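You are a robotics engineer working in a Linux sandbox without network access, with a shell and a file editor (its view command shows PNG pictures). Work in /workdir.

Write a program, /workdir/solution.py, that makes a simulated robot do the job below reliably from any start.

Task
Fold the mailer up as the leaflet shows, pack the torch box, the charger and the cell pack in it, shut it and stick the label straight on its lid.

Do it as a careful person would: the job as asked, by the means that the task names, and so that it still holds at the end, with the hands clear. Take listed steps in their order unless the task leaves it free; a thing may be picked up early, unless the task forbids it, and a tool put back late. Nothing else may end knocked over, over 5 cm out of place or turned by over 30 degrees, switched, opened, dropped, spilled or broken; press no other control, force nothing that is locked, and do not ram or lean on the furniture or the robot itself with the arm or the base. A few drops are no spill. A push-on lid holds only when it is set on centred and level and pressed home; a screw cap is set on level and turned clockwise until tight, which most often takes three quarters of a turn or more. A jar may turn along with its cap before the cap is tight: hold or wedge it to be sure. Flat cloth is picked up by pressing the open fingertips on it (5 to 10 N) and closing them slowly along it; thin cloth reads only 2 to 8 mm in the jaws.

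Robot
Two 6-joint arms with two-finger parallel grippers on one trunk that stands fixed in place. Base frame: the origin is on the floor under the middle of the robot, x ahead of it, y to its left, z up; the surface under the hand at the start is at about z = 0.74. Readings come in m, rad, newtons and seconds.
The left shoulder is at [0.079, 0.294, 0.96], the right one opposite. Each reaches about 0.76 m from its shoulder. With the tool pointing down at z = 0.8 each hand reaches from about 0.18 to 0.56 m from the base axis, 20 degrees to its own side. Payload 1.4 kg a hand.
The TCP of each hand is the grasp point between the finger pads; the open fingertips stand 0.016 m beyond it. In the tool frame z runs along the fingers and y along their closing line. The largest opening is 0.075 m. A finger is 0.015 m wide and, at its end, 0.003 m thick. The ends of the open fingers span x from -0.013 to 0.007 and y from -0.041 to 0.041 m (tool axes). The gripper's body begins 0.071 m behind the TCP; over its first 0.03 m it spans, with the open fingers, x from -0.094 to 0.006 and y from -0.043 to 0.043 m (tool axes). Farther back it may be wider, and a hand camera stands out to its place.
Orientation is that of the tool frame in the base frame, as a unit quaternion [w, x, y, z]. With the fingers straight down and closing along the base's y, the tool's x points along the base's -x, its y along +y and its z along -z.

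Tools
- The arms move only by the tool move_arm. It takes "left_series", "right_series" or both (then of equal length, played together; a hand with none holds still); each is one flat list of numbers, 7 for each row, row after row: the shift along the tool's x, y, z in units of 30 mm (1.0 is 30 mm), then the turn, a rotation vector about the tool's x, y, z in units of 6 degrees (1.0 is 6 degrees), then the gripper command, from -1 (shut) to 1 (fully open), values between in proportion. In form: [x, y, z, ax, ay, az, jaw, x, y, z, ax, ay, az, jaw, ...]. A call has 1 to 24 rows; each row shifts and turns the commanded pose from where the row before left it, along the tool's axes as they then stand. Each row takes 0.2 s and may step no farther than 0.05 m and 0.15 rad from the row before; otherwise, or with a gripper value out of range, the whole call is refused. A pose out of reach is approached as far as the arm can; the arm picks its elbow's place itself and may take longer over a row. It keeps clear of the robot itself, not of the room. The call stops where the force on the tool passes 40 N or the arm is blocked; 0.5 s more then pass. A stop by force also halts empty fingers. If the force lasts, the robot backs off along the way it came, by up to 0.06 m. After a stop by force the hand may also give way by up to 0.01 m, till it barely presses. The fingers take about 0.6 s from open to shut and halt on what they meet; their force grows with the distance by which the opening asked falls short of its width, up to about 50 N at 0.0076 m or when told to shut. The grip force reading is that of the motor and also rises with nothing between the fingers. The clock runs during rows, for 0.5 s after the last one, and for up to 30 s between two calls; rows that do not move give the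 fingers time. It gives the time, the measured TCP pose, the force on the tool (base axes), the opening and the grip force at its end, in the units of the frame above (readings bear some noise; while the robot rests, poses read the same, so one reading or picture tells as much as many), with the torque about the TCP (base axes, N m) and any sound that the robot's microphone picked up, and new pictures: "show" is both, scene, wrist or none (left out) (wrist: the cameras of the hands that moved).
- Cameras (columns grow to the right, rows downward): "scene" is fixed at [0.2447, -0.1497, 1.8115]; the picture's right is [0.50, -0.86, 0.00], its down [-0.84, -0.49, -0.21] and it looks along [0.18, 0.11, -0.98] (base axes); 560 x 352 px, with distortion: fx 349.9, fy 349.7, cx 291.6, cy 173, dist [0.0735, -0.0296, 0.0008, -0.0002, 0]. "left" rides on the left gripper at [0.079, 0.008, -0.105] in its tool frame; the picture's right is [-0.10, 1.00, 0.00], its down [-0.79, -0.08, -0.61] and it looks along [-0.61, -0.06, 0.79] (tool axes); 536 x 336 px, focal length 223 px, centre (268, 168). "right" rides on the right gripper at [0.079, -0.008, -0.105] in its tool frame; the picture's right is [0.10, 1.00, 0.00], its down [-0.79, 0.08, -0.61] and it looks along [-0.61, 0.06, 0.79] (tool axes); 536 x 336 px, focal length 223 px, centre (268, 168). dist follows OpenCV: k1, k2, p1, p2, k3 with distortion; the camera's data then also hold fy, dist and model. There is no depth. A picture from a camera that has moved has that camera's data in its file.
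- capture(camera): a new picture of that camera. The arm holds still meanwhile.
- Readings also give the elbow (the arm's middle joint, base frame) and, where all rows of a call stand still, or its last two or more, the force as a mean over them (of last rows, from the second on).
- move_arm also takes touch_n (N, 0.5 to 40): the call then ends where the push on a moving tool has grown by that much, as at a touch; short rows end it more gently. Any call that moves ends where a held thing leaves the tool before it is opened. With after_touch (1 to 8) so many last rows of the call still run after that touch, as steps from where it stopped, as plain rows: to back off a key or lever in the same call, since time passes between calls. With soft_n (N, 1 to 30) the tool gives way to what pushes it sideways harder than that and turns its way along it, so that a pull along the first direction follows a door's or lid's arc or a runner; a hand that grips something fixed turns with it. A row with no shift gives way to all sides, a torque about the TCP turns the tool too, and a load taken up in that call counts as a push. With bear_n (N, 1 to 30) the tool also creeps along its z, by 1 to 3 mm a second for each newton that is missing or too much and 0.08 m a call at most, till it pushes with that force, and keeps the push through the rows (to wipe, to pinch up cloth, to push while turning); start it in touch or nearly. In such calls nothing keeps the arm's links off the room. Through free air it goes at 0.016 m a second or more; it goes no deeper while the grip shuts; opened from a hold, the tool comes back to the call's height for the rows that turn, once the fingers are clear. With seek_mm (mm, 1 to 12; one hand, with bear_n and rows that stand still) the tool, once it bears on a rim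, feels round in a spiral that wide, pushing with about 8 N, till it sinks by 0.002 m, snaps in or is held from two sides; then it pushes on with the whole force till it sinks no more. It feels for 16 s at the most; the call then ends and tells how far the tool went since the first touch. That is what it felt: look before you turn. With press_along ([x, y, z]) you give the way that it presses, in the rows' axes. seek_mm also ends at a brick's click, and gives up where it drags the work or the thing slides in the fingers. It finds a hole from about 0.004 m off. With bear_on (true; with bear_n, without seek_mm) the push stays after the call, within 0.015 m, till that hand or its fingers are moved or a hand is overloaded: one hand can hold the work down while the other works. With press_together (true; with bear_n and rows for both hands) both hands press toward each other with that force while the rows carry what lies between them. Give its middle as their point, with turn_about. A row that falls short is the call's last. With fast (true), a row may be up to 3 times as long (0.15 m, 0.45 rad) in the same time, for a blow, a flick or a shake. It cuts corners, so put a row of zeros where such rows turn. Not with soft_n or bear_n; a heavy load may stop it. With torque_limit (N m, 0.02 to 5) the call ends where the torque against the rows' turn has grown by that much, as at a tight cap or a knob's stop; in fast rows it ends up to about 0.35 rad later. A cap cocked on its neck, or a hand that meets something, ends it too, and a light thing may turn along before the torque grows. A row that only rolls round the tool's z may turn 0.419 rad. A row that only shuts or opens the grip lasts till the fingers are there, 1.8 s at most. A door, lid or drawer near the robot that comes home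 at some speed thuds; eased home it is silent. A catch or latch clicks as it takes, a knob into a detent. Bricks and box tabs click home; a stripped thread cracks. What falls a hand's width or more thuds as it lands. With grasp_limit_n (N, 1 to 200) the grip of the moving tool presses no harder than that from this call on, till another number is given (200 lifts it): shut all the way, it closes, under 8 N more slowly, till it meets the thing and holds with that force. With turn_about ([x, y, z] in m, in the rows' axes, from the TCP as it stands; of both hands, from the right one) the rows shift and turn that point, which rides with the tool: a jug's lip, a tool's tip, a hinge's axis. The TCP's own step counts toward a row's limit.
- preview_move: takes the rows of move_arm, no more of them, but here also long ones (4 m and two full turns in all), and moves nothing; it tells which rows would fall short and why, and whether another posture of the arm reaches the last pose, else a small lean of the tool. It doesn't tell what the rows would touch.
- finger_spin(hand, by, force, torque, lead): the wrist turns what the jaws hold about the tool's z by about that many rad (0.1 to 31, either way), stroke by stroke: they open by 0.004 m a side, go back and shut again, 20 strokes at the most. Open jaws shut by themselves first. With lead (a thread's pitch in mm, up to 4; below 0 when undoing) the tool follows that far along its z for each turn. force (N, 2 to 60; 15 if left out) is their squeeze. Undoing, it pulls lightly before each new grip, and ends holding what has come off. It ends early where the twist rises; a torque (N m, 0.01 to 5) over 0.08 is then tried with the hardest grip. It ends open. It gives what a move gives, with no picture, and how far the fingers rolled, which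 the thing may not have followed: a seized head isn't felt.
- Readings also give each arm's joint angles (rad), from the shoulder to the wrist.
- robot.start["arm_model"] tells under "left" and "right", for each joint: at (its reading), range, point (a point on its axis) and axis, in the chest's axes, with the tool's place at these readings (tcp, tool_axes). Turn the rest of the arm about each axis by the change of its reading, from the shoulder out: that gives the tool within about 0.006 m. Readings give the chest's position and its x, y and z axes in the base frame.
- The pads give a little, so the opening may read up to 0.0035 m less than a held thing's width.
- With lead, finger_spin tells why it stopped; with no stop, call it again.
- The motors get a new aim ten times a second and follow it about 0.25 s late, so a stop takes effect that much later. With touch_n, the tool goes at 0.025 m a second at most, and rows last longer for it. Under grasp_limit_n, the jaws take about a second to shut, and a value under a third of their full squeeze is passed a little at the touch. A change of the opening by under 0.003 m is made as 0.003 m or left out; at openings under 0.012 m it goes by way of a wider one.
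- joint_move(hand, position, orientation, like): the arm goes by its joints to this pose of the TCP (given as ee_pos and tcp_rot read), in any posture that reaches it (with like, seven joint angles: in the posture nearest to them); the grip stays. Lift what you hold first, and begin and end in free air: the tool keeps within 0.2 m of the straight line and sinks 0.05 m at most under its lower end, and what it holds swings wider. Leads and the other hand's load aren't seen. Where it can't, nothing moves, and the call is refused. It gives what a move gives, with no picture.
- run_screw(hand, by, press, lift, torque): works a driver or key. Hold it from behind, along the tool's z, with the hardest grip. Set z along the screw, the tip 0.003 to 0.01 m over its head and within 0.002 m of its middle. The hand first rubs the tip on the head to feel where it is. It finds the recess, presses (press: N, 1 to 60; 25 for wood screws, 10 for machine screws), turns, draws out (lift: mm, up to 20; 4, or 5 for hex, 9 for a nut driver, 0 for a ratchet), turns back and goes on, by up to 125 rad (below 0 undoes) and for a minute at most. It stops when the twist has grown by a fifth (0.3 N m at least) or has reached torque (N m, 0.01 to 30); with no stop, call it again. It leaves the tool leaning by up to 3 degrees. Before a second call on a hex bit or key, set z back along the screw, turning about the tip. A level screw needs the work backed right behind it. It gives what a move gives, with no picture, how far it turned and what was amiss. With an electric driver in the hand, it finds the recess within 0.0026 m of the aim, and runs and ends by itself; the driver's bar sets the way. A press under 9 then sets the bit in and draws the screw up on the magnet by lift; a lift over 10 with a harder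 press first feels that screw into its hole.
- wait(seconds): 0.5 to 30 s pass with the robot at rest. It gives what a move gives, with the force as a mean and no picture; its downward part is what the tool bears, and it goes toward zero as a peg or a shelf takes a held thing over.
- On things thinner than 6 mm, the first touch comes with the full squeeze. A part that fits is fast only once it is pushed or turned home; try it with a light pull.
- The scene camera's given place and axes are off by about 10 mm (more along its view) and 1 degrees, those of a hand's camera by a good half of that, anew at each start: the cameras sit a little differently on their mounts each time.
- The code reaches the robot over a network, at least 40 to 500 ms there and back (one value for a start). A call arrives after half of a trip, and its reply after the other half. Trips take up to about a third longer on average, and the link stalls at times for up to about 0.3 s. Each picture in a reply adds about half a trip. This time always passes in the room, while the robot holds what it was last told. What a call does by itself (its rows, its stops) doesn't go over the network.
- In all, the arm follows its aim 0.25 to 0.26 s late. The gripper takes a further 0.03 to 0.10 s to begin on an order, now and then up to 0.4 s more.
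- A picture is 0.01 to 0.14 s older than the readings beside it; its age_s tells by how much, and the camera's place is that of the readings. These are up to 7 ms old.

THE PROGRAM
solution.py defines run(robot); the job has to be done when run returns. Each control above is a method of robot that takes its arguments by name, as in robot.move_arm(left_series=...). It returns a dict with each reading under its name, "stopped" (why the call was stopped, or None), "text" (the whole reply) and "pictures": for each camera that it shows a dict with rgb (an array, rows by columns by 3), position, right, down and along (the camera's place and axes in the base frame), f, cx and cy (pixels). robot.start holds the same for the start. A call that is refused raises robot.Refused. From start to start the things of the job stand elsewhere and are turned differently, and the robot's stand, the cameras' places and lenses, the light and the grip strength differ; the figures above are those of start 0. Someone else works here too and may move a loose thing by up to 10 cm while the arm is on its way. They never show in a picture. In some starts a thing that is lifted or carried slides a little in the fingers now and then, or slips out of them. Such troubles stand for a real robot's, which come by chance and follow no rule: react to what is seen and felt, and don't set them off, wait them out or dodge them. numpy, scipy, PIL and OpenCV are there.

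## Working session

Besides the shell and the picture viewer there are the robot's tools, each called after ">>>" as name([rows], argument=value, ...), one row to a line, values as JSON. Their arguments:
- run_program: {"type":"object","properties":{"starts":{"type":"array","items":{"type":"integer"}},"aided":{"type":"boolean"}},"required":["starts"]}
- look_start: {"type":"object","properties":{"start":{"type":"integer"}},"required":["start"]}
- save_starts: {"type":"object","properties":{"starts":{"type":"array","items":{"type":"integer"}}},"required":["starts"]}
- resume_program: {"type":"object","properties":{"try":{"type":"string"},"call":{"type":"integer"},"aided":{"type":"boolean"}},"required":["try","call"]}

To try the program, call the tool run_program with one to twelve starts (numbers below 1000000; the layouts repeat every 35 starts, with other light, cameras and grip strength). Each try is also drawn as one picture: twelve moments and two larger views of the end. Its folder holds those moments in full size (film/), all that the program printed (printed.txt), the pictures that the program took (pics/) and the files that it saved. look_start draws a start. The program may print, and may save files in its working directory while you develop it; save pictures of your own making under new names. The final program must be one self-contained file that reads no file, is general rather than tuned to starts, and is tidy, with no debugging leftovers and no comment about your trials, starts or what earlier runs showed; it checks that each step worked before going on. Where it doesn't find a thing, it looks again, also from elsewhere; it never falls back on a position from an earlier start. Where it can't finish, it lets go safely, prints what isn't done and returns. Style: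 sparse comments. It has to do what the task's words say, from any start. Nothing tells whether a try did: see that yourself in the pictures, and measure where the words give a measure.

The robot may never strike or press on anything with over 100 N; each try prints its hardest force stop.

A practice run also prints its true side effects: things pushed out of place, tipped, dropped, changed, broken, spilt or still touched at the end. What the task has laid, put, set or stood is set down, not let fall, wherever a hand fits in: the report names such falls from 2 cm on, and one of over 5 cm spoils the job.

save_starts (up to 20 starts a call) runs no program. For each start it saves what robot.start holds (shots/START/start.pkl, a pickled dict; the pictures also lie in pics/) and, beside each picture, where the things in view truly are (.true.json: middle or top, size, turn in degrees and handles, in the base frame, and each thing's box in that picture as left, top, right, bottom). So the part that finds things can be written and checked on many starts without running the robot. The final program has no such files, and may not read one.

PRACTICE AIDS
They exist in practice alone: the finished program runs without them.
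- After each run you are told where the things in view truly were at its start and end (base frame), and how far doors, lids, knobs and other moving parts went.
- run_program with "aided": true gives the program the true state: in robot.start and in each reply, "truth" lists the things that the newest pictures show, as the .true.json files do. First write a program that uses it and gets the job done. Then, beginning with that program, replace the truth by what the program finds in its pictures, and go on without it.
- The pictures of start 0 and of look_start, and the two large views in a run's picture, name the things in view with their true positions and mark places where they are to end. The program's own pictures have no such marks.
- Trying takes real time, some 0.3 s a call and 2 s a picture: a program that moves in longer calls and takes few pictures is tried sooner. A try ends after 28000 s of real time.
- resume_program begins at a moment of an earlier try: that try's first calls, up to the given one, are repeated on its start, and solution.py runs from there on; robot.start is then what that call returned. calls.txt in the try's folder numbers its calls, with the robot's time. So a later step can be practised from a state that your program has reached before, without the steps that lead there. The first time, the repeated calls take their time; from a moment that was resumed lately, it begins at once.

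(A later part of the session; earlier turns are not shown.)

```bash
cd /workdir; cat eyes.py devh.py
```

```text
CAMERAS = ('scene', 'left', 'right')
FLAW_MEAN = vec(*[0] * 9, 0.009, -0.011, 0, *[0] * 6)
FLAW_DOUBT = vec(*[0.03] * 6, *[0.003] * 3, *[0.008] * 3, *[0.007] * 3, *[0.012] * 3)
LABEL_OFFSET = 0.0235
LABEL_ON_FEEDER = frame([0, -LABEL_OFFSET, 0.075])
PLAN_STEP = 0.004
PLAN = np.mgrid[0.05:1.0:PLAN_STEP, -0.7:0.75:PLAN_STEP].transpose(1, 2, 0)


def untwist(T):
    return np.r_[T[:3, 3], rotvec(T[:3, :3])]


class Eyes(Room):
    """Calibrates the arms and cameras on the flat blank, and finds things."""

    def __init__(self, robot):
        super().__init__(robot)
        self.cast = {c: colour_cast(self.picture(c)) for c in CAMERAS}
        self.mount = {h: inv(self.reading(h)) @ pose_of(self.picture(h)) for h in HANDS}
        self.tweak = {c: np.zeros(6) for c in CAMERAS}
        self.bare, self.foot, self.mirages, self.holder = np.zeros(PLAN.shape[:2], bool), 0.7, [], None

    def picture(self, camera):
        if camera not in self.pictures:
            self.pictures[camera] = self.robot.capture(camera=camera)['pictures'][camera]
        return self.pictures[camera]

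    def eye(self, camera, given):
        """Where a camera truly is."""
        if camera in HANDS:
            given = self.truly(camera, given @ inv(self.mount[camera])) @ self.mount[camera]
        return given @ twist(self.tweak[camera])

    def shot(self, camera):
        arms = []
        for h in HANDS:
            balls = body(h, self.pose(h), self.width(h))
            upper = [[*(shoulder(h) + s * (balls[-1, :3] - shoulder(h))), 0.045] for s in np.linspace(0, 1, 6)]
            arms += [*balls[:2 * len(FINGER_BALLS)]] if h == camera else [*balls, *upper]
        picture = self.picture(camera)
        return Shot(picture, self.eye(camera, pose_of(picture)), self.cast[camera], arms)

    def plan_view(self, shot, image, outside=0):
        """A picture laid out on the table's grid."""
        X = np.dstack([PLAN, np.full(PLAN.shape[:2], TABLE)])
        return shot.sample(image, np.where(apply(inv(shot.T), X)[..., 2:] > 0.02, shot.project(X), -9), outside)

    def find_blank(self):
        """Searches the whole table for the flat blank."""
        shot = self.shot('scene')
        votes = self.plan_view(shot, shot.votes)
        offers = []
        for yaw in rad(np.arange(0, 360, 5)):
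            mask = np.zeros((161, 161), np.float32)
            for outline in OUTLINES:
                cv2.fillConvexPoly(mask, np.int32(np.round(outline @ rot(EZ * yaw)[1::-1, :2].T / PLAN_STEP + 80)), 1)
            _, score, _, (j, i) = cv2.minMaxLoc(cv2.filter2D(votes, -1, mask, borderType=cv2.BORDER_CONSTANT))
            offers.append((score / mask.sum(), *PLAN[i, j], yaw))
        score, *place = max(offers)
        fit = Fit([shot], flat(*place), {}, np.r_[0.003, 0.003, 0.02, np.zeros(len(NAMES) + 6)]).solve()
        self.say('blank', score, fit.found, fit.quality)  #d
        if score < 0.3:
            raise Stuck('the flat mailer is not in view')
        self.M, self.angle = fit.mailer()

    def find_leaflet(self):
        shot = self.shot('scene')
        light = self.plan_view(shot, shot.light * (1 - shot.arms))
        level = np.median(light[(light > 0) & (np.abs(PLAN - [0.55, 0.1]) < [0.12, 0.5]).all(-1)])
        bright = np.uint8((light > 1.3 * level) & (np.abs(PLAN - [0.72, 0.08]) < [0.15, 0.45]).all(-1))
        bright = cv2.morphologyEx(cv2.morphologyEx(bright, cv2.MORPH_OPEN, np.ones((2, 2))), cv2.MORPH_CLOSE, np.ones((5, 5)))
        n, labels, stats, _ = cv2.connectedComponentsWithStats(bright)
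        boards = [k for k in range(1, n) if stats[k, cv2.CC_STAT_WIDTH] * PLAN_STEP > 0.25]
        if boards:
            board = labels == max(boards, key=lambda k: stats[k, cv2.CC_STAT_AREA])
            self.foot = np.percentile(PLAN[board.argmax(0)[board.any(0)], 0, 0], 25)
        self.things['leaflet'] = flat(self.foot + SIZE['leaflet'][0] / 2, 0, 0)

    def tour(self, hand, seed, count=12):
        """Poses that show the blank to a hand's camera and differ in all joints."""
        rng = np.random.default_rng(seed)
        corners, offers = apply(self.M, CORNERS.reshape(-1, 3)), []
        for _ in range(20000):
            place = rng.uniform([0.27, -0.15, 0.85], [0.52, 0.45, 0.98]) * [1, SIDE[hand], 1]
            T = frame(place, ori(-SIDE[hand] * rng.uniform(-40, 110), rng.uniform(-10, 55), rng.uniform(-60, 60)))
            eye = T @ self.mount[hand]
            c = apply(inv(eye), corners)
            if (eye[0, 3] > 0.22 and (np.abs(c[:, :2]) < c[:, 2:] * [1.1, 0.7]).all(1).mean() > 0.5
                    and self.reach(hand, T) > 0.035 and self.room(hand, [T], 0.075)[0] > 0.02):
                offers.append((ik(hand, T)[0] * [2, 2, 2, 1, 1, 0.7], T))
                if len(offers) == 150:
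                    break
        chosen = offers[:1]
        while len(chosen) < min(count, len(offers)):
            chosen.append(max(offers, key=lambda a: min(norm(a[0] - b[0]) for b in chosen)))
        q = chosen[0][0]
        while chosen:
            q, T = chosen.pop(int(np.argmin([norm(a[0] - q) for a in chosen])))
            yield T

    def sight(self, hand, T):
        """Measures where a hand's camera is, against the blank."""
        self.travel(hand, T, 0.075, exact=False)
        shot = self.shot(hand)
        fit = Fit([shot], self.M, {}, np.r_[np.zeros(Fit.SIZE), [0.02] * 3, [0.06] * 3]).solve()
        self.say('sight', fit.found, fit.quality, quiet=True)  #d
        if fit.quality < 0.68 or fit.found < 50:
            return []
        scatter = np.linalg.inv(fit.H[-6:, -6:] + 100 * np.eye(6)) + np.diag([0.0008 ** 2] * 3 + [0.003 ** 2] * 3)
        return [(hand, pose_of(self.picture(hand)), shot.T @ twist(fit.x[-6:]), np.linalg.cholesky(np.linalg.inv(scatter)).T)]

    def calibrate(self):
        views = []
        for seed in range(5):
            for hand in HANDS:
                if sum(view[0] == hand for view in views) < 9:
                    for T in self.tour(hand, seed):
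                        views += self.sight(hand, T)
                    self.stand_off(hand)
                    before = self.M
                    self.find_blank()
                    if spread(before, self.M) > 0.003:
                        views = []
                    else:
                        self.M = before
            if all(sum(view[0] == hand for view in views) >= 9 for hand in HANDS):
                break
        else:
            raise Stuck('the hand cameras do not see the blank well enough')

        def misfit(z):
            for hand, part in zip(HANDS, z[3:].reshape(2, 18)):
                flaws = FLAW_MEAN * np.where(np.arange(18) == 9, SIDE[hand], 1) + FLAW_DOUBT * part
                self.flaws[hand], self.tweak[hand] = flaws[:12], flaws[12:]
            D = self.M @ flat(*z[:3] * 0.03, 0) @ inv(self.M)
            return np.concatenate([W @ untwist(inv(D @ T) @ self.eye(hand, given)) for hand, given, T, W in views] + [z])
        z = least_squares(misfit, least_squares(misfit, np.zeros(39), max_nfev=3).x, loss='soft_l1', f_scale=2, ftol=1e-3).x
        misfit(z)
        self.say('calibrated', len(views), misfit(z)[:-39].std(), *[deg(self.flaws[h][:6]) for h in HANDS])  #d
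        self.M = self.M @ flat(*z[:3] * 0.03, 0)
        self.cmd = {h: self.pose(h) for h in HANDS}
        self.tweak['scene'] = Fit([self.shot('scene')], self.M, {}, np.r_[np.zeros(Fit.SIZE), [0.01] * 3, [0.017] * 3]).solve().x[-6:]

    def note_table(self):
        """Adds what the scene picture shows of the bare table."""
        shot = self.shot('scene')
        light, hue = self.plan_view(shot, shot.soft.mean(2) * (1 - shot.arms)), self.plan_view(shot, shot.hue)
        level = np.median(light[(light > 0) & (np.abs(PLAN - [0.5, 0]) < [0.15, 0.45]).all(-1)])
        shade = np.log(np.maximum(light, 1) / level)
        even = cv2.morphologyEx(shade, cv2.MORPH_GRADIENT, np.ones((3, 3))) < 0.16
        self.bare |= even & (np.abs(shade) < 0.4) & (np.abs(hue) < 0.16) | (self.plan_view(shot, shot.card) > 0.5)

    def spot(self, name, cameras, within=1):
        """Where the pictures of this moment show a thing, if they do, within some way of where it was."""
        offers = []
        for camera in cameras:
            shot = self.shot(camera)
            for misfit, P in sightings(shot, *(('label', TABLE + 0.075) if name == 'feeder' else (name, TABLE)), self.foot - 0.006):
                if name == 'feeder':
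                    P = flat(*P[:2, 3], (heading(P) + np.pi / 4) % (np.pi / 2) - 0.75 * np.pi) @ frame(EY * LABEL_OFFSET)
                if name != 'feeder' and block_gap(vec([*P[:2, 3], TABLE + 0.01, 0]), self.things['feeder'], SIZE['feeder'])[0] < 0:
                    continue
                away = norm(P[:2, 3] - self.things[name][:2, 3]) if name in self.things else 0.05
                doubts = sum(k == name and norm(P[:2, 3] - p) < 0.04 for k, p in self.mirages)
                if away < within and misfit < np.interp(away, [0.02, 0.04, 0.14, 0.2], [0.0045, 0.0028, 0.0028, 0.002]):
                    offers.append((misfit + 0.01 * min(away, 0.3) + 0.002 * norm(shot.T[:3, 3] - P[:3, 3]) + 0.002 * doubts, P))
        return min(offers, key=lambda o: o[0])[1] if offers else None

    def stand_off(self, hand):
        if hand != self.holder and not len(self.load[hand]) and spread(self.cmd[hand], aside(hand)) > 0.01:
            self.travel(hand, aside(hand), exact=False)

    def find(self, name):
        """Looks for a thing, from other places too if need be."""
        side = 1 if name in ('torch box', 'charger') else -1
        if name in self.things:
            side = np.sign(self.things[name][1, 3])
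        views = [(y, turn) for way in (side, -side) for y, turn in way * vec([0.36, 0], [0.12, 30], [0.4, -40], [0.02, -20])]
        for k, (y, turn) in enumerate([(0, 0)] + views):
            hand = 'left' if y > 0 else 'right'
            if y and hand != self.holder and not len(self.load[hand]):
                if abs(y) < 0.2:
                    self.stand_off(OTHER[hand])
                self.travel(hand, frame([0.33, y, 0.96], ori(turn, 10)), 0.075, exact=False)
            P = self.spot(name, ('scene', hand) if y else CAMERAS, 0.15 if k < 2 else 1)
            if P is not None:
                self.say('found', name, P, self.off(name, P))  #d
                self.things[name] = P
                self.wall = min(self.wall, P[1, 3] - 0.11)
                return P
            self.record('miss', CAMERAS, name=name)  #d
        raise Stuck(f'the {name} is nowhere to be seen')

    def survey(self):
        for hand in HANDS:
            self.stand_off(hand)
        self.find_blank()
        self.find_leaflet()
        if not self.recall():  #d
            self.calibrate()  #D
        gauge(self)  #d
        self.find_leaflet()
        self.note_table()
        self.travel('left', frame([0.22, 0.54, 0.98], ori(50)), exact=False)
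        self.travel('right', frame([0.33, -0.05, 0.96], ori(30)), exact=False)
        self.note_table()
        self.record('survey', CAMERAS)  #d
        for name in ('feeder',) + ITEMS:
            self.find(name)
        self.level = TABLE + 0.005
        for hand in (R, L):
            self.stand_off(hand)

    def search(self, shot, angles):
        """Where the scene picture best shows the mailer, within some 0.15 m and 55 degrees of where it was."""
        middle, offers = shot.project(self.M[:3, 3]), []
        near = np.uint8(norm(np.indices(shot.light.shape)[::-1].T - middle, axis=-1).T < 50)
        for yaw in rad(np.arange(-54, 55, 6)):
            mask = np.zeros((241, 241), np.float32)
            for px in shot.project(corners_of(self.M @ flat(0, 0, yaw, 0), angles)):
                cv2.fillConvexPoly(mask, np.int32(np.round(px - middle + 120)), 1)
            _, score, _, px = cv2.minMaxLoc(cv2.filter2D(shot.votes, -1, mask, borderType=cv2.BORDER_CONSTANT), near)
            offers.append((score - 20 * abs(yaw), *shot.ground(px, TABLE)[0, :2], heading(self.M) + yaw))
        return flat(*max(offers)[1:])

    def look(self, cameras=CAMERAS, shift=6, spare=None, otherwise=None, **expected):
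        """Fits the mailer to new pictures, and tells how well. It may have shifted by some mm; hinges are expected at
        (angle, doubt) degrees, but may have stayed or lie `otherwise`. In doubt, the hand `spare` gets out of the view."""
        shots = [self.shot(camera) for camera in cameras]
        hoped = {**self.angle, **{name: angle for name, (angle, _) in expected.items()}}
        if otherwise is None:
            otherwise = {name: self.angle[name] for name in expected if abs(self.angle[name] - hoped[name]) > 22}
        guesses = [({**hoped, **{k: hoped[k] + share * (v - hoped[k]) for k, v in otherwise.items()}}, odds)
                   for share, odds in ((0, 1.5), (1, 0), (0.5, -1.5))[:3 if otherwise else 1]]
        hinges = [rad(expected[name][1] if name in expected else 3 * (abs(hoped[name]) > 3)) for name in NAMES]
        eyes = [[0.0005] * 3 + [0.001] * 3 if shot.far else [0.0015] * 3 + [0.006] * 3 for shot in shots]
        self.record('look', cameras, shift=shift, expected=expected, otherwise=otherwise)  #d

        def fitted(M, angles, shift):
            return Fit(shots, M, angles, np.r_[vec(1, 1, 7) * shift / 1000, hinges, np.ravel(eyes)]).solve()
        fits = [(fitted(self.M, angles, shift), odds) for angles, odds in guesses]
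        if max(fit.quality for fit, _ in fits) < 0.42:
            fits += [(fitted(self.search(shots[0], angles), angles, 8), odds - 4) for angles, odds in guesses[:2]]
        grids = [shot.grid(np.array([corners_of(*fit.mailer()) for fit, _ in fits])) for shot in shots]
        (top, best), *others = sorted(((fit.merit(grids) + odds, fit) for fit, odds in fits), key=lambda f: -f[0])
        M, angles = best.mailer()
        lead = min([top - merit for merit, fit in others if any(abs(fit.mailer()[1][k] - angles[k]) > 15 for k in otherwise)] + [99])
        if spare and (lead < 4 or best.quality < 0.42):
            self.say('in doubt', lead)  #d
            self.stand_off(spare)
            return self.look(CAMERAS, shift, None, otherwise, **expected)
        self.M, self.angle = M, angles
        self.judge(best, lead, len(fits))  #d
        if self.holder and best.quality > 0.5:
            self.grip = inv(self.M) @ self.pose(self.holder)
        return best.quality


import pickle, time as _time, base64, zlib, traceback
np.set_printoptions(precision=4, suppress=True, linewidth=170)
SHORT={'left inner wall':'Li','left wall top':'Lt','left outer wall':'Lo','right inner wall':'Ri','right wall top':'Rt','right outer wall':'Ro','front wall':'F','back wall':'B','lid':'lid','tuck flap':'tuck','left front ear':'eLF','right front ear':'eRF','left back ear':'eLB','right back ear':'eRB','left lid wing':'wL','right lid wing':'wR'}
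RESUME = None
BUDGET = 1700
LOG = open('log.txt', 'w', buffering=1)
REC = open('looks.pkl', 'wb')
class Spy:
    def __init__(s, robot):
        s.r, s.n, s.Refused, s.start, s.truth, s.known, s.time = robot, 0, robot.Refused, robot.start, {}, {}, 0
        s.keep(robot.start)
    def keep(s, r):
        if 'truth' in r:
            s.truth = {t['name']: t for t in (r['truth']['things'] if isinstance(r['truth'], dict) else r['truth'])}
            s.known.update(s.truth)
        s.time = r.get('time', s.time)
        t = [l for l in r['text'].split('\n') if any(k in l for k in ('stopped', 'reach', 'sound', 'heard', 'short by'))]
        if t: print('   ! #%d' % s.n, ' / '.join(t).replace('out of reach, approached as far as the arm can', '')[:200], file=LOG)
        return r
    def __getattr__(s, name):
        def call(**k):
            s.n += 1
            if s.time > BUDGET: raise Done('budget')
            return s.keep(getattr(s.r, name)(**k))
        return call
def true_state(j, known=False):
    t = j.robot.known if known else j.robot.truth
    m = t.get('mailer')
    angle = {v: t['mailer ' + k]['now'] for k, v in SHORT.items() if 'mailer ' + k in t}
    if not m: return None, angle
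    angle['floor'] = m['tilt']
    return flat(*m['centre'][:2], rad(m['yaw'])) @ frame(-EY * 0.0615 * (1 - np.cos(rad(m['tilt'])))), angle
def true_thing(j, name):
    t = j.robot.known.get('label' if name == 'feeder' else name)
    return t and flat(*t['centre'][:2], rad(t['yaw'])) @ frame(EY * 0.0235 * (name == 'feeder'))
def fmt(a):
    if isinstance(a, (float, np.floating)): return '%.4g' % a
    if isinstance(a, np.ndarray) and a.shape == (4, 4): return '(%.0f %.0f %.0f)' % (*a[:2, 3] * 1000, deg(heading(a)))
    if isinstance(a, np.ndarray): return '[' + ' '.join('%.3g' % v for v in a.ravel()) + ']'
    return str(a)
def say(j, *a, quiet=False):
    if quiet: return print(*map(fmt, a[1:]), end='; ', file=LOG)
    out = []
    for h in HANDS:
        if h in [x for x in a if isinstance(x, str)] and j.M is not None:
            out.append('tip %.0f %.0f %.0f' % tuple(apply(inv(j.M) @ j.pose(h), TIP) * 1000) + ' F %.0f %.0f %.0f' % tuple(j.M[:3, :3].T @ j.force(h)) + ' w%.1f' % (j.width(h) * 1000))
    M, angle = true_state(j)
    s = ' '.join('%s=%.0f' % kv for kv in angle.items() if abs(kv[1]) > 1.5)
    if s == getattr(say, 'last', None): s = '='
    else: say.last = s
    print('#%d' % j.robot.n, *[fmt(x)[:1] if isinstance(x, str) and x in HANDS else fmt(x) for x in a], *out, '|', s, fmt(M) if M is not None else '', file=LOG)
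Rig.say = say
def record(j, kind, cameras, **more):
    shots = []
    for c in cameras:
        p = j.picture(c); got = []
        keep = Shot.__init__
        Shot.__init__ = lambda self, picture, *a: got.extend(a)
        j.shot(c); Shot.__init__ = keep
        shots.append((c, {**p, 'rgb': cv2.imencode('.png', np.asarray(p['rgb']))[1]}, *got))
    pickle.dump(dict(kind=kind, call=j.robot.n, shots=shots, truth=dict(j.robot.truth), known=dict(j.robot.known), M=j.M, angle=dict(j.angle), things=dict(j.things), poses={h: j.pose(h) for h in HANDS}, **more), REC); REC.flush()
Rig.record = record
def checkpoint(j, name):
    state = {k: v for k, v in vars(j).items() if k not in ('robot', 'last', 'pictures')}
    pickle.dump((name, j.robot.n, state, j.robot.known), open('ck_%s.pkl' % name, 'wb'))
    print('== %s #%d t=%.0f real=%.0f cpu=%.0f' % (name, j.robot.n, j.robot.time, _time.time() - T0, _time.process_time()), file=LOG)
T0 = _time.time()

TRUE_LOOK = False
CALIBS = {}
def start_key(j): return tuple(np.round(np.r_[j.robot.start['pictures']['scene']['position'], j.robot.start['left_ee_pos'][:2]], 2).tolist())
def recall(j):
    j.key, j.gauge = start_key(j), None
    if j.key in CALIBS:
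        j.flaws, j.tweak = CALIBS[j.key]; j.cmd = {h: j.pose(h) for h in HANDS}; j.find_blank()
        return True
def gauge(j):
    if getattr(j, 'gauge', None) is None:
        M = true_state(j, True)[0]
        j.gauge = np.eye(4) if M is None else j.M @ inv(M)
        pickle.dump((j.key, (j.flaws, j.tweak)), open('calib.pkl', 'wb'))
    return j.gauge
def off(j, name, P):
    Q = true_thing(j, name)
    if Q is None: return ''
    D = inv(gauge(j) @ Q) @ P
    return 'off %.0f %.0f %.0f' % (*D[:2, 3] * 1000, (deg(heading(D)) + 90) % 180 - 90)
def true_place(j, name):
    M, P = true_state(j, True)[0], true_thing(j, name)
    return '' if M is None or P is None else fmt(inv(M) @ P) + ' z%.0f' % (j.robot.known[name]['centre'][2] * 1000 - 740)
def judge(j, fit, lead, n):
    M, angle = true_state(j)
    text = 'q%.2f' % fit.quality + (' lead %.0f/%d' % (lead, n) if n > 1 else '')
    if M is not None:
        D = inv(gauge(j) @ M) @ j.M
        text += ' dM %.0f %.0f %.1f' % (*D[:2, 3] * 1000, deg(heading(D)))
    text += ''.join(' %s%+.0f' % (k, j.angle[k] - v) for k, v in angle.items() if abs(j.angle[k] - v) > 4)
    print('   look #%d' % j.robot.n, text, file=LOG)
    if TRUE_LOOK:
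        fixed = [k for k, v in angle.items() if abs(j.angle[k] - v) > 18]
        if M is not None and spread(gauge(j) @ M, j.M) > 0.012: j.M, fit.quality = gauge(j) @ M, 1; fixed.append('M')
        j.angle.update({k: angle[k] for k in fixed if k in angle})
        if fixed: print('   OVERRIDE', *fixed, file=LOG)
STOP_AT = None
class Done(BaseException): pass
def mark(j, name):
    j.say(name); checkpoint(j, name)
    if name == STOP_AT: raise Done(name)
for _f in (recall, off, true_place, judge, mark): setattr(Rig, _f.__name__, _f)
def guarded(work):
    try: work()
    except Done: pass
    except Exception as e:
        print(traceback.format_exc(limit=-3), file=LOG); print('ENDED', repr(e))
def resumed(robot):
    cks = [pickle.loads(zlib.decompress(base64.b64decode(r))) for r in RESUME]
    where = robot.capture(camera='scene')['pictures']['scene']['position']
    name, n, state, known = min(cks, key=lambda c: norm(np.array(c[2]['key'][:3]) - where)); n += 1
    j = Job.__new__(Job); vars(j).update(state); j.robot = Spy(robot); j.robot.n = n; j.robot.known = {**known, **j.robot.known}; j.note(robot.start)
    return j
def label_state(j):
    t, M = j.robot.known.get('label', {}), true_state(j, True)[0]
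    if not t: return ''
    c = apply(gauge(j), t['centre'])
    return 'label in tool %s on box %s tilt %s z %s feeder %s' % (fmt(apply(inv(j.pose('right')), c) * 1000), fmt(inv(M) @ flat(*t['centre'][:2], rad(t['yaw']))), t['tilt'], t['foot_top_z'], j.robot.known.get('label feeder', {}).get('centre'))
Rig.label_state = label_state
def hinge_z(j):
    t = j.robot.truth.get('mailer back wall'); m = j.robot.truth.get('mailer')
    P = inv(j.M) @ j.pose('right')
    return 'lean %.0f' % deg(np.arctan2(P[1, 2], -P[2, 2])) + (' floorz %.0f' % (m['foot_top_z'][1] * 1000 - 743) if m else '')
Rig.hinge_z = hinge_z
Rig.variant = (6, 3, 40)

DRILL = True
def drill(j, what, *a):
    k = int(abs(j.key[0] * 1000 + j.key[1] * 700 + j.key[3] * 300)) // 10
    if not DRILL: return
    if what == 'retake' and ITEMS[k % 3] == a[0]:
        j.say('DRILL', a[0]); j.packed.remove(a[0])
        j.until('pack the ' + a[0], lambda: a[0] in j.packed, lambda: j.pack(*a), 6)
    if what == 'nudge' and k % 2:
        j.say('DRILL nudge'); j.nudge(j.M @ flat(-0.02, -0.045, -0.15, 0))
Rig.drill = drill
```

```bash
cd /workdir; ls runs | tail -14; for d in runs/114_*; do echo "== $d"; grep -h "DRILL\|inside\|SLIPPED" $d/log.txt | cut -c1-110; done; grep -n "stopped" runs/114_*/log.txt | grep -v "held thing" | cut -c1-220
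```

```text
112_start7
113_start0
114_start14
114_start16
114_start18
114_start20
114_start22
114_start23
114_start24
114_start26
114_start28
114_start32
114_start33
114_start34
== runs/114_start14
#388 DRILL charger | Li=97 Lt=82 Lo=90 Rt=80 Ro=90 wL=-2 (409 26 -88)
#391 inside charger r -0.01977 0.003241 tip 370 -108 192 F 0 -0 0 w34.1 | = (409 26 -88)
#527 DRILL nudge | = 
== runs/114_start16
#660 DRILL cell pack | Li=99 Lt=80 Lo=90 Rt=82 wL=-2 (429 24 -90)
#663 inside cell pack l -0.0106 0.002758 tip -345 -118 191 F 1 -0 0 w42.3 | = (429 24 -90)
#778 DRILL nudge | = 
== runs/114_start18
#361 DRILL torch box | Li=97 Lt=82 Lo=90 Ri=98 Rt=81 Ro=90 eLF=90 wL=-2 (418 9 -90)
#364 inside torch box l 0.02485 -0.001557 tip -347 -107 191 F -1 5 0 w50.4 | = (418 9 -90)
#372 inside torch box l 0.02485 -0.001637 tip -350 -116 192 F 2 -3 -2 w54.3 | = (418 9 -90)
#380 inside torch box l 0.02485 -0.002247 tip -350 -111 193 F -0 1 1 w54.3 | = (418 9 -90)
#544 DRILL nudge | = 
== runs/114_start20
#352 DRILL torch box | Li=99 Lt=80 Lo=90 Ri=99 Rt=81 Ro=90 wL=-2 (428 19 -88)
#355 inside torch box l 0.02485 0.0008015 tip -350 -108 189 F 1 2 1 w49.8 | = (428 19 -88)
#363 inside torch box l 0.02485 0.001185 tip -350 -113 189 F 0 0 -1 w54.0 | = (428 19 -88)
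#370 inside torch box l 0.02485 0.0007726 tip -350 -113 191 F 1 -0 0 w54.0 | = (428 19 -88)
#532 DRILL nudge | = 
== runs/114_start22
#368 DRILL charger | Li=97 Lt=82 Lo=90 Ri=97 Rt=83 Ro=90 F=90 wL=-2 (414 11 -92)
#371 inside charger r -0.01676 0.002509 tip 376 -103 194 F -0 -0 -1 w34.0 | = (414 11 -92)
#508 DRILL nudge | = 
== runs/114_start23
#438 DRILL cell pack | Li=100 Lt=79 Lo=90 Rt=82 Ro=90 wL=-2 (414 6 -91)
#441 inside cell pack l -0.006985 0.003246 tip -347 -122 195 F 0 -2 -2 w42.2 | = (414 6 -91)
#446 inside cell pack r 0.01502 -0.01928 tip 369 -107 192 F -0 1 -1 w45.8 | = (414 6 -91)
== runs/114_start24
#369 DRILL torch box | Li=99 Lt=80 Lo=90 Rt=81 eLF=90 wL=-3 (415 13 -89)
#372 inside torch box l 0.02485 -0.003995 tip -348 -113 191 F 0 1 1 w50.0 | = (415 13 -89)
#377 inside torch box l 0.02485 -0.003852 tip -47 -31 65 F 0 -1 1 w54.0 | = (415 13 -89)
#385 inside torch box l 0.02485 -0.004329 tip -348 -116 194 F -0 1 -1 w54.0 | = (415 13 -89)
#547 DRILL nudge | = 
== runs/114_start26
#450 DRILL cell pack | Li=97 Lt=82 Lo=90 Ri=90 Rt=89 Ro=90 wL=-2 (419 26 -87)
#453 inside cell pack r 0.0004146 -0.0007295 tip 372 -112 186 F -0 0 -1 w45.7 | = (419 26 -87)
#461 inside cell pack l -0.0005018 0.001327 tip -346 -113 192 F 0 0 -0 w42.1 | = (419 26 -87)
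#466 inside cell pack r 0.025 -0.01879 tip 373 -110 191 F -0 1 0 w49.7 | = (419 26 -87)
== runs/114_start28
#475 DRILL cell pack | Li=93 Lt=87 Lo=90 Rt=81 Ro=90 eRF=90 wL=-2 (422 22 -89)
#478 inside cell pack l -0.01897 0.002802 tip -339 -110 192 F 0 0 0 w42.0 | = (422 22 -89)
#589 DRILL nudge | = 
== runs/114_start32
#573 DRILL cell pack | Li=100 Lt=79 Lo=90 Rt=80 F=89 wL=-2 (411 80 -87)
#576 inside cell pack r -0.003265 0.002837 tip 423 -123 192 F -1 1 -1 w45.8 | = (411 80 -87)
#584 inside cell pack r -0.003302 0.002875 tip 422 -120 191 F -1 1 0 w49.8 | = (411 80 -87)
#592 inside cell pack r -0.003421 0.002997 tip 424 -120 190 F 1 1 -0 w49.8 | = (411 80 -87)
#708 DRILL nudge | = 
== runs/114_start33
#515 DRILL torch box | Li=99 Lt=81 Lo=90 Ri=99 Rt=81 Ro=90 eLB=90 wL=-3 (427 10 -90)
#518 inside torch box l 0.02485 0.0003101 tip -347 -109 192 F -1 3 1 w50.3 | = (427 10 -90)
#526 inside torch box l 0.02485 0.000776 tip -350 -112 192 F 0 0 -1 w54.4 | = (427 10 -90)
#533 inside torch box l 0.02485 0.0009075 tip -349 -112 191 F 0 0 -2 w54.4 | = (427 10 -90)
== runs/114_start34
#94 SLIPPED cell pack r (208 -116 56) z12 tip 206 -115 40 F -0 -0 1 w18.9 | = (403 88 -77)
runs/114_start26/log.txt:163:   ! #349 stopped in row 7 (right hand): the arm was blocked; the commanded pose is now the measured one
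runs/114_start32/log.txt:379:   ! #750 stopped in row 8 (right hand): the force on the tool passed its limit at 40 N (the readings are from after the stop); the commanded pose is now the measured one
runs/114_start34/log.txt:73:   ! #215 stopped in row 14 (right hand): the force on the tool passed its limit at 40 N (the readings are from after the stop); the commanded pose is now the measured one
```

```bash
cd /workdir; grep -n "== shut" runs/114_start22/log.txt; awk '/== shut/{f=1} f' runs/114_start22/log.txt | cut -c1-260 | head -60; echo; grep -h "peel" runs/114_start*/log.txt | cut -c1-150 | head -80
```

```text
223:== shut #508 t=907 real=2833 cpu=98
== shut #508 t=907 real=2833 cpu=98
#508 DRILL nudge | = 
   look #515 q0.73 Li+12 Ri+7 Rt-7 wR-4
   look #526 q0.87 Li+13 Ri+6 Rt-7 wR-4
#526 nudged (406 35 -90) (361 55 -99) (364 52 -97) {'left': (90, 15, -32), 'right': (90, 15, -32)} | Li=90 Lt=89 Lo=90 Ri=91 Rt=88 Ro=90 F=89 B=91 lid=91 tuck=88 wL=94 wR=94 
#526 found feeder (612 -206 -88) off -13 -3 0 | = 
   look #526 q0.88 Li+13 Ri+6 Rt-8 wR-4
#526 site labelling (420 10 -90) 3.559e-10 0.07054 0 0.02838 | = 
   look #533 q0.78 Li+12 Ri+6 Rt-8 wR-4
   look #544 q0.80 Li+13 Ri+6 Rt-8 wR-4
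#544 nudged (363 53 -97) (420 10 -90) (418 12 -90) {'left': (90, 15, -32), 'right': (90, 15, -32)} | = 
#544 label (-1, 20) 35 80 0.02838 | = 
#547 hover feeder (621 -214 -86) off -4 6 2 | = 
#550 under [-31.3 -21.6 4.1] [-30 -21.1 1.11] label in tool [51.7 -10.8 22.5] on box (252 189 3) tilt 0 z [0.814, 0.816] feeder [0.627, -0.222, 0.777] | = 
#553 gripped 0 label in tool [47.1 -14.7 12] on box (252 190 3) tilt 0 z [0.814, 0.847] feeder [0.627, -0.222, 0.777] | = 
#554 peel 0.014 0.005584 [0.7 0.6 0.4] label in tool [46.5 -13.7 11.5] on box (252 190 3) tilt 0 z [0.815, 0.847] feeder [0.627, -0.222, 0.777] | = 
#555 peel 0.02 0.007706 [0 0.5 -0.3] label in tool [46.5 -12.9 13.3] on box (252 190 2) tilt 0 z [0.815, 0.848] feeder [0.627, -0.222, 0.777] | = 
#556 peel 0.025 0.01585 [-4.7 -1.5 0.5] label in tool [48.8 -11.5 15.6] on box (253 190 2) tilt 14 z [0.815, 0.856] feeder [0.627, -0.222, 0.777] | = 
#558 peel 0.03 0.01936 [0.4 0.5 -0.8] label in tool [49.1 -11.9 18.4] on box (253 190 2) tilt 21 z [0.815, 0.858] feeder [0.627, -0.222, 0.777] | = 
#563 found feeder (614 -207 -88) off -12 -3 1 | = 
   look #563 q0.80 Li+13 Ri+6 Rt-8 wR-4
#563 label (-1, 20) 35 80 0.02838 | = 
#566 hover feeder (622 -214 -87) off -5 6 1 | = 
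#570 under [-30.5 -23.7 -1.95] [-30 -21.1 1.11] label in tool [49.6 -16.9 20.6] on box (252 190 2) tilt 0 z [0.815, 0.816] feeder [0.627, -0.222, 0.777] | = 
#573 gripped 0 label in tool [43.3 -14.7 8.26] on box (252 190 2) tilt 0 z [0.815, 0.847] feeder [0.627, -0.222, 0.777] | = 
#574 peel 0.014 0.007244 [1 -0.4 0] label in tool [43.8 -13.1 9.94] on box (252 190 2) tilt 0 z [0.815, 0.847] feeder [0.627, -0.222, 0.777] | = 
#575 peel 0.02 0.00947 [0.5 0.6 0.4] label in tool [44.4 -12.3 10.4] on box (252 190 2) tilt 4 z [0.815, 0.849] feeder [0.627, -0.222, 0.777] | = 
#576 peel 0.025 0.01086 [-2.9 -0.6 -0.3] label in tool [44.2 -11.1 10.9] on box (252 190 2) tilt 0 z [0.815, 0.849] feeder [0.627, -0.222, 0.777] | = 
#578 peel 0.03 0.01582 [-0.5 -0.2 0.5] label in tool [44.7 -12.1 16.3] on box (252 190 2) tilt 3 z [0.815, 0.851] feeder [0.627, -0.222, 0.777] | = 
#583 found feeder (616 -208 -88) off -11 -0 1 | = 
   look #583 q0.80 Li+13 Ri+6 Rt-9 wR-4
#583 label (-1, 30) 35 80 0.02728 | = 
#585 hover feeder (622 -213 -88) off -6 5 1 | = 
#587 under [-32.7 -22.9 0.0638] [-30 -21.1 1.11] label in tool [49.8 -14.3 10.1] on box (252 190 2) tilt 0 z [0.815, 0.816] feeder [0.627, -0.222, 0.777] | = 
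#590 gripped 0 label in tool [44.4 -14.3 2.39] on box (252 190 2) tilt 0 z [0.815, 0.847] feeder [0.627, -0.222, 0.777] | = 
#591 peel 0.014 0.008829 [-1.8 -0.8 -0.1] label in tool [44 -12.8 4.44] on box (252 190 2) tilt 1 z [0.815, 0.847] feeder [0.627, -0.222, 0.777] | = 
#592 peel 0.02 0.01231 [-0.4 -0.5 -0.2] label in tool [43.4 -12 7.51] on box (252 190 2) tilt 0 z [0.815, 0.85] feeder [0.627, -0.222, 0.777] | = 
#593 peel 0.025 0.01164 [-2.9 -0.2 -0.6] label in tool [44.7 -10.7 6.38] on box (252 190 2) tilt 0 z [0.815, 0.848] feeder [0.627, -0.222, 0.777] | = 
#595 peel 0.03 0.02048 [-4 -1.5 -0.7] label in tool [47.5 -12.1 11.7] on box (252 191 2) tilt 13 z [0.815, 0.854] feeder [0.627, -0.222, 0.777] | = 
#600 found feeder (614 -207 -89) off -12 -2 0 | = 
   look #600 q0.79 Li+13 Ri+6 Rt-9 wR-4
#600 label (-1, 20) 35 80 0.02838 | = 
#603 hover feeder (623 -213 -88) off -6 6 0 | = 
#607 under [-30.6 -20.3 6.78] [-30 -21.1 1.11] label in tool [50.9 -7.69 22.6] on box (252 190 2) tilt 0 z [0.815, 0.816] feeder [0.627, -0.222, 0.777] | = 
#610 gripped 0 label in tool [46.1 -14.3 15.4] on box (252 191 2) tilt 0 z [0.815, 0.847] feeder [0.627, -0.222, 0.777] | = 
#611 peel 0.014 0.004334 [1.1 0.7 1.1] label in tool [46.5 -13.3 16.8] on box (252 191 1) tilt 0 z [0.815, 0.847] feeder [0.627, -0.222, 0.777] | = 
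#612 peel 0.02 0.006724 [7.2 0.8 -0.9] label in tool [48.6 -11.7 17.9] on box (252 191 1) tilt 0 z [0.815, 0.847] feeder [0.627, -0.222, 0.777] | = 
#613 peel 0.025 0.009929 [1.7 0.9 -1.5] label in tool [47 -11.9 21.3] on box (252 191 1) tilt 0 z [0.815, 0.848] feeder [0.627, -0.222, 0.777] | = 
#614 peel 0.03 0.02267 [2.2 0 0.4] label in tool [60.2 5.38 44.3] on box (252 191 1) tilt 0 z [0.815, 0.817] feeder [0.627, -0.222, 0.777] | = 
#619 found feeder (616 -208 -88) off -12 -2 2 | = 
   look #619 q0.80 Li+13 Ri+6 Rt-9 wR-4
#619 label (-1, 30) 35 80 0.02728 | = 
#622 hover feeder (623 -216 -89) off -4 6 0 | = 
#626 under [-29.8 -24.6 -2.9] [-30 -21.1 1.11] label in tool [48 -18.3 12] on box (252 191 1) tilt 0 z [0.815, 0.817] feeder [0.627, -0.222, 0.777] | = 
#629 gripped 0 label in tool [44.5 -14.6 2.93] on box (252 191 1) tilt 0 z [0.815, 0.847] feeder [0.627, -0.222, 0.777] | = 
#630 peel 0.014 0.01129 [-0.8 0 -0.1] label in tool [43.6 -13.1 7.19] on box (252 191 2) tilt 0 z [0.815, 0.849] feeder [0.627, -0.222, 0.777] | = 
#631 peel 0.02 0.01208 [0 0.2 -0.3] label in tool [43.3 -12.3 7.69] on box (252 191 2) tilt 0 z [0.815, 0.85] feeder [0.627, -0.222, 0.777] | = 
#632 peel 0.025 0.01259 [-0.2 0 0.7] label in tool [42.9 -11.3 7.86] on box (252 191 1) tilt 0 z [0.815, 0.85] feeder [0.627, -0.222, 0.777] | = 
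#634 peel 0.03 0.01751 [0.2 0.1 -0.3] label in tool [46.2 -11.5 9.95] on box (252 191 1) tilt 13 z [0.815, 0.854] feeder [0.627, -0.222, 0.777] | = 
Traceback (most recent call last):

#572 peel 0.014 0.01674 [-0.2 0 0] label in tool [37.2 -18.7 23.5] on box (348 79 14) tilt 17 z [0.815, 0.86] feeder [0.507, -0.302, 0.777] | = 
#573 peel 0.02 0.02153 [0.6 0 -0.9] label in tool [35.6 -19 27.1] on box (344 86 15) tilt 18 z [0.815, 0.864] feeder [0.507, -0.302, 0.777] | = 
#805 peel 0.014 0.006271 [-1.6 -0.3 -0.3] label in tool [33.3 -13.6 27] on box (345 89 -1) tilt 8 z [0.814, 0.854] feeder [0.548, -0.318, 0.777] | = 
#806 peel 0.02 0.01487 [4.4 0.9 -0.1] label in tool [34.3 -14.3 32.2] on box (344 115 0) tilt 19 z [0.815, 0.86] feeder [0.548, -0.318, 0.777] | Li=92
#570 peel 0.014 0.005944 [5.9 0.5 1.5] label in tool [51.5 -16.6 12.6] on box (279 235 0) tilt 0 z [0.815, 0.847] feeder [0.686, -0.271, 0.777] | = 
#571 peel 0.02 0.009412 [3.5 0.1 -0.5] label in tool [51.6 -16.6 15.6] on box (279 249 1) tilt 4 z [0.815, 0.85] feeder [0.686, -0.271, 0.777] | = 
#572 peel 0.025 0.01594 [2.4 -0.4 -0.2] label in tool [51.9 -15.8 19.4] on box (280 244 0) tilt 15 z [0.815, 0.856] feeder [0.686, -0.271, 0.777] | = 
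#573 peel 0.03 0.02491 [-3.7 0 0.1] label in tool [52.7 -15.2 22.5] on box (281 244 0) tilt 29 z [0.815, 0.864] feeder [0.686, -0.271, 0.777] | = 
#576 peel 0.014 0.01459 [-2.3 0.1 -0.5] label in tool [28.7 -17 33.3] on box (317 206 12) tilt 20 z [0.815, 0.861] feeder [0.668, -0.281, 0.777] | = (
#577 peel 0.02 0.01664 [-1.6 -0.1 -0.9] label in tool [29.1 -15 35] on box (317 213 11) tilt 20 z [0.815, 0.862] feeder [0.668, -0.281, 0.777] | = (42
#554 peel 0.014 0.005584 [0.7 0.6 0.4] label in tool [46.5 -13.7 11.5] on box (252 190 3) tilt 0 z [0.815, 0.847] feeder [0.627, -0.222, 0.777] | = 
#555 peel 0.02 0.007706 [0 0.5 -0.3] label in tool [46.5 -12.9 13.3] on box (252 190 2) tilt 0 z [0.815, 0.848] feeder [0.627, -0.222, 0.777] | = 
#556 peel 0.025 0.01585 [-4.7 -1.5 0.5] label in tool [48.8 -11.5 15.6] on box (253 190 2) tilt 14 z [0.815, 0.856] feeder [0.627, -0.222, 0.777] | = 
#558 peel 0.03 0.01936 [0.4 0.5 -0.8] label in tool [49.1 -11.9 18.4] on box (253 190 2) tilt 21 z [0.815, 0.858] feeder [0.627, -0.222, 0.777] | = 
#574 peel 0.014 0.007244 [1 -0.4 0] label in tool [43.8 -13.1 9.94] on box (252 190 2) tilt 0 z [0.815, 0.847] feeder [0.627, -0.222, 0.777] | = 
#575 peel 0.02 0.00947 [0.5 0.6 0.4] label in tool [44.4 -12.3 10.4] on box (252 190 2) tilt 4 z [0.815, 0.849] feeder [0.627, -0.222, 0.777] | = 
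#576 peel 0.025 0.01086 [-2.9 -0.6 -0.3] label in tool [44.2 -11.1 10.9] on box (252 190 2) tilt 0 z [0.815, 0.849] feeder [0.627, -0.222, 0.777] | = 
#578 peel 0.03 0.01582 [-0.5 -0.2 0.5] label in tool [44.7 -12.1 16.3] on box (252 190 2) tilt 3 z [0.815, 0.851] feeder [0.627, -0.222, 0.777] | = 
#591 peel 0.014 0.008829 [-1.8 -0.8 -0.1] label in tool [44 -12.8 4.44] on box (252 190 2) tilt 1 z [0.815, 0.847] feeder [0.627, -0.222, 0.777] | = 
#592 peel 0.02 0.01231 [-0.4 -0.5 -0.2] label in tool [43.4 -12 7.51] on box (252 190 2) tilt 0 z [0.815, 0.85] feeder [0.627, -0.222, 0.777] | = 
#593 peel 0.025 0.01164 [-2.9 -0.2 -0.6] label in tool [44.7 -10.7 6.38] on box (252 190 2) tilt 0 z [0.815, 0.848] feeder [0.627, -0.222, 0.777] | = 
#595 peel 0.03 0.02048 [-4 -1.5 -0.7] label in tool [47.5 -12.1 11.7] on box (252 191 2) tilt 13 z [0.815, 0.854] feeder [0.627, -0.222, 0.777] | = 
#611 peel 0.014 0.004334 [1.1 0.7 1.1] label in tool [46.5 -13.3 16.8] on box (252 191 1) tilt 0 z [0.815, 0.847] feeder [0.627, -0.222, 0.777] | = 
#612 peel 0.02 0.006724 [7.2 0.8 -0.9] label in tool [48.6 -11.7 17.9] on box (252 191 1) tilt 0 z [0.815, 0.847] feeder [0.627, -0.222, 0.777] | = 
#613 peel 0.025 0.009929 [1.7 0.9 -1.5] label in tool [47 -11.9 21.3] on box (252 191 1) tilt 0 z [0.815, 0.848] feeder [0.627, -0.222, 0.777] | = 
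#614 peel 0.03 0.02267 [2.2 0 0.4] label in tool [60.2 5.38 44.3] on box (252 191 1) tilt 0 z [0.815, 0.817] feeder [0.627, -0.222, 0.777] | = 
#630 peel 0.014 0.01129 [-0.8 0 -0.1] label in tool [43.6 -13.1 7.19] on box (252 191 2) tilt 0 z [0.815, 0.849] feeder [0.627, -0.222, 0.777] | = 
#631 peel 0.02 0.01208 [0 0.2 -0.3] label in tool [43.3 -12.3 7.69] on box (252 191 2) tilt 0 z [0.815, 0.85] feeder [0.627, -0.222, 0.777] | = 
#632 peel 0.025 0.01259 [-0.2 0 0.7] label in tool [42.9 -11.3 7.86] on box (252 191 1) tilt 0 z [0.815, 0.85] feeder [0.627, -0.222, 0.777] | = 
#634 peel 0.03 0.01751 [0.2 0.1 -0.3] label in tool [46.2 -11.5 9.95] on box (252 191 1) tilt 13 z [0.815, 0.854] feeder [0.627, -0.222, 0.777] | = 
#575 peel 0.014 0.004769 [0.6 0.2 -0.2] label in tool [38.8 -16.7 2.1] on box (332 172 -29) tilt 2 z [0.814, 0.851] feeder [0.59, -0.322, 0.777] | = (
#576 peel 0.02 0.01423 [2.4 0.5 -1] label in tool [42 -16.6 5.66] on box (342 187 -29) tilt 17 z [0.815, 0.858] feeder [0.59, -0.322, 0.777] | = (400 
#576 peel 0.014 0.01075 [-1.7 -0.4 -0.6] label in tool [26.7 -19.3 29.3] on box (426 144 10) tilt 9 z [0.814, 0.856] feeder [0.576, -0.413, 0.777] | =
#577 peel 0.02 0.02149 [-0.7 -0.6 -0.9] label in tool [23.9 -21.9 34.8] on box (419 169 12) tilt 20 z [0.815, 0.866] feeder [0.576, -0.413, 0.777] | =
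#597 peel 0.014 0.01303 [1.4 1.8 0.2] label in tool [38.4 -18.3 19.7] on box (330 50 -10) tilt 22 z [0.814, 0.859] feeder [0.517, -0.302, 0.777] | = 
#598 peel 0.02 0.02125 [1.2 0.4 0.5] label in tool [41.3 -17.7 24.8] on box (335 73 -13) tilt 25 z [0.815, 0.867] feeder [0.517, -0.302, 0.777] | = 
#618 peel 0.014 0.01004 [-0.2 -0.8 -1] label in tool [31.6 -22.1 23.9] on box (251 64 16) tilt 21 z [0.814, 0.859] feeder [0.517, -0.214, 0.777] | = 
#619 peel 0.02 0.01864 [0.3 0.9 0.1] label in tool [31.7 -20.6 28.4] on box (242 85 13) tilt 25 z [0.815, 0.867] feeder [0.517, -0.214, 0.777] | = 
#752 peel 0.014 0.0118 [-1.7 -0.3 -0.3] label in tool [28.3 -23.7 34.6] on box (274 148 31) tilt 15 z [0.815, 0.858] feeder [0.586, -0.155, 0.777] | =
#753 peel 0.02 0.01924 [-0.1 0.4 0] label in tool [26.8 -23.1 37.9] on box (268 157 31) tilt 20 z [0.815, 0.864] feeder [0.586, -0.155, 0.777] | = 
#714 peel 0.014 0.01105 [-2.2 -1.8 -0.3] label in tool [32 -20.5 33.4] on box (235 220 24) tilt 12 z [0.814, 0.854] feeder [0.652, -0.209, 0.777] | = 
#715 peel 0.02 0.01663 [-0.2 1.2 -0.6] label in tool [28.9 -21 37.2] on box (224 236 26) tilt 15 z [0.815, 0.858] feeder [0.652, -0.209, 0.777] | = 
```

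```bash
cd /workdir; for s in 18 24 26 32; do echo "=== $s"; awk '/DRILL (torch|cell|charger)/{f=1} /== packed/{f=0} f' runs/114_start$s/log.txt | cut -c1-170 | sed 's/| .*//' | head -32; done
```

```text
=== 18
#361 DRILL torch box 
#364 found torch box (429 51 92) off 7 -6 2 
#364 inside torch box l 0.02485 -0.001557 tip -347 -107 191 F -1 5 0 w50.4 
#372 found torch box (429 51 92) off 7 -6 2 
#372 found torch box (429 51 92) off 7 -6 2 
#372 inside torch box l 0.02485 -0.001637 tip -350 -116 192 F 2 -3 -2 w54.3 
#380 found torch box (428 52 91) off 8 -5 1 
#380 found torch box (428 52 91) off 8 -5 1 
#380 inside torch box l 0.02485 -0.002247 tip -350 -111 193 F -0 1 1 w54.3 
#380 found charger (356 342 97) off -0 -4 -0 
#383 hover charger (355 341 97) off -0 -5 -1 
#387 pick charger [-0.252 2.41 7.57] 0.0312 
   look #393 q0.83 dM -0 0 -0.1
#398 put l tip -7 5 12 F -0 -0 0 w31.2 
#403 at (-4 8 -1) z14 
#407 found cell pack (366 -262 63) off 2 -3 0 
#410 hover cell pack (365 -264 64) off 0 -4 1 
#415 pick cell pack [3.14 0.724 6.89] 0.0357 
   look #421 q0.84 dM 0 0 -0.4 Li+6
#423 put r tip 39 6 10 F -0 -1 0 w35.7 
#428 at (39 5 179) z15 
#429 packed 
=== 24
#369 DRILL torch box 
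#372 found torch box (421 56 89) off -7 6 0 
#372 inside torch box l 0.02485 -0.003995 tip -348 -113 191 F 0 1 1 w50.0 
#376 hover torch box (426 57 35) off -9 12 -54 
#377 found torch box (422 56 89) off -7 7 0 
#377 inside torch box l 0.02485 -0.003852 tip -47 -31 65 F 0 -1 1 w54.0 
#385 found torch box (421 56 88) off -8 7 -0 
#385 found torch box (421 56 88) off -8 7 -0 
#385 inside torch box l 0.02485 -0.004329 tip -348 -116 194 F -0 1 -1 w54.0 
#385 found charger (350 341 97) off 2 1 0 
#388 hover charger (355 341 97) off 1 -3 0 
#393 pick charger [-0.677 -1.32 8.12] 0.0313 
   look #399 q0.85 dM 2 -1 -1.0 Lt+5
#402 put l tip -7 10 10 F 1 1 2 w31.3 
#407 at (-6 7 180) z14 
#411 found cell pack (393 -455 84) off -0 2 0 
#414 hover cell pack (396 -454 83) off 0 -0 -1 
#419 pick cell pack [0.267 2.06 4.85] 0.0356 
   look #425 q0.82 dM 1 0 0.2 Lt+6
#427 put r tip 35 7 7 F 0 0 -0 w35.6 
#432 at (37 7 180) z15 
#433 packed 
=== 26
#450 DRILL cell pack 
#453 found cell pack (426 -38 86) off -11 -2 -4 
#453 inside cell pack r 0.0004146 -0.0007295 tip 372 -112 186 F -0 0 -1 w45.7 
#461 found cell pack (427 -38 80) off -10 -3 -10 
#461 found cell pack (427 -38 80) off -10 -3 -10 
#461 inside cell pack l -0.0005018 0.001327 tip -346 -113 192 F 0 0 -0 w42.1 
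#464 hover cell pack (442 -38 5) off -11 -18 -86 
#466 found cell pack (442 -38 5) off -11 -18 -86 
#466 inside cell pack r 0.025 -0.01879 tip 373 -110 191 F -0 1 0 w49.7 
#466 packed 
=== 32
#573 DRILL cell pack 
#576 found cell pack (432 22 84) off 10 7 -8 
#576 inside cell pack r -0.003265 0.002837 tip 423 -123 192 F -1 1 -1 w45.8 
#584 found cell pack (432 22 84) off 10 7 -8 
#584 found cell pack (432 22 84) off 10 7 -8 
#584 inside cell pack r -0.003302 0.002875 tip 422 -120 191 F -1 1 0 w49.8 
#592 found cell pack (432 22 84) off 10 7 -8 
#592 found cell pack (432 22 84) off 10 7 -8 
#592 inside cell pack r -0.003421 0.002997 tip 424 -120 190 F 1 1 -0 w49.8 
#592 packed 
```

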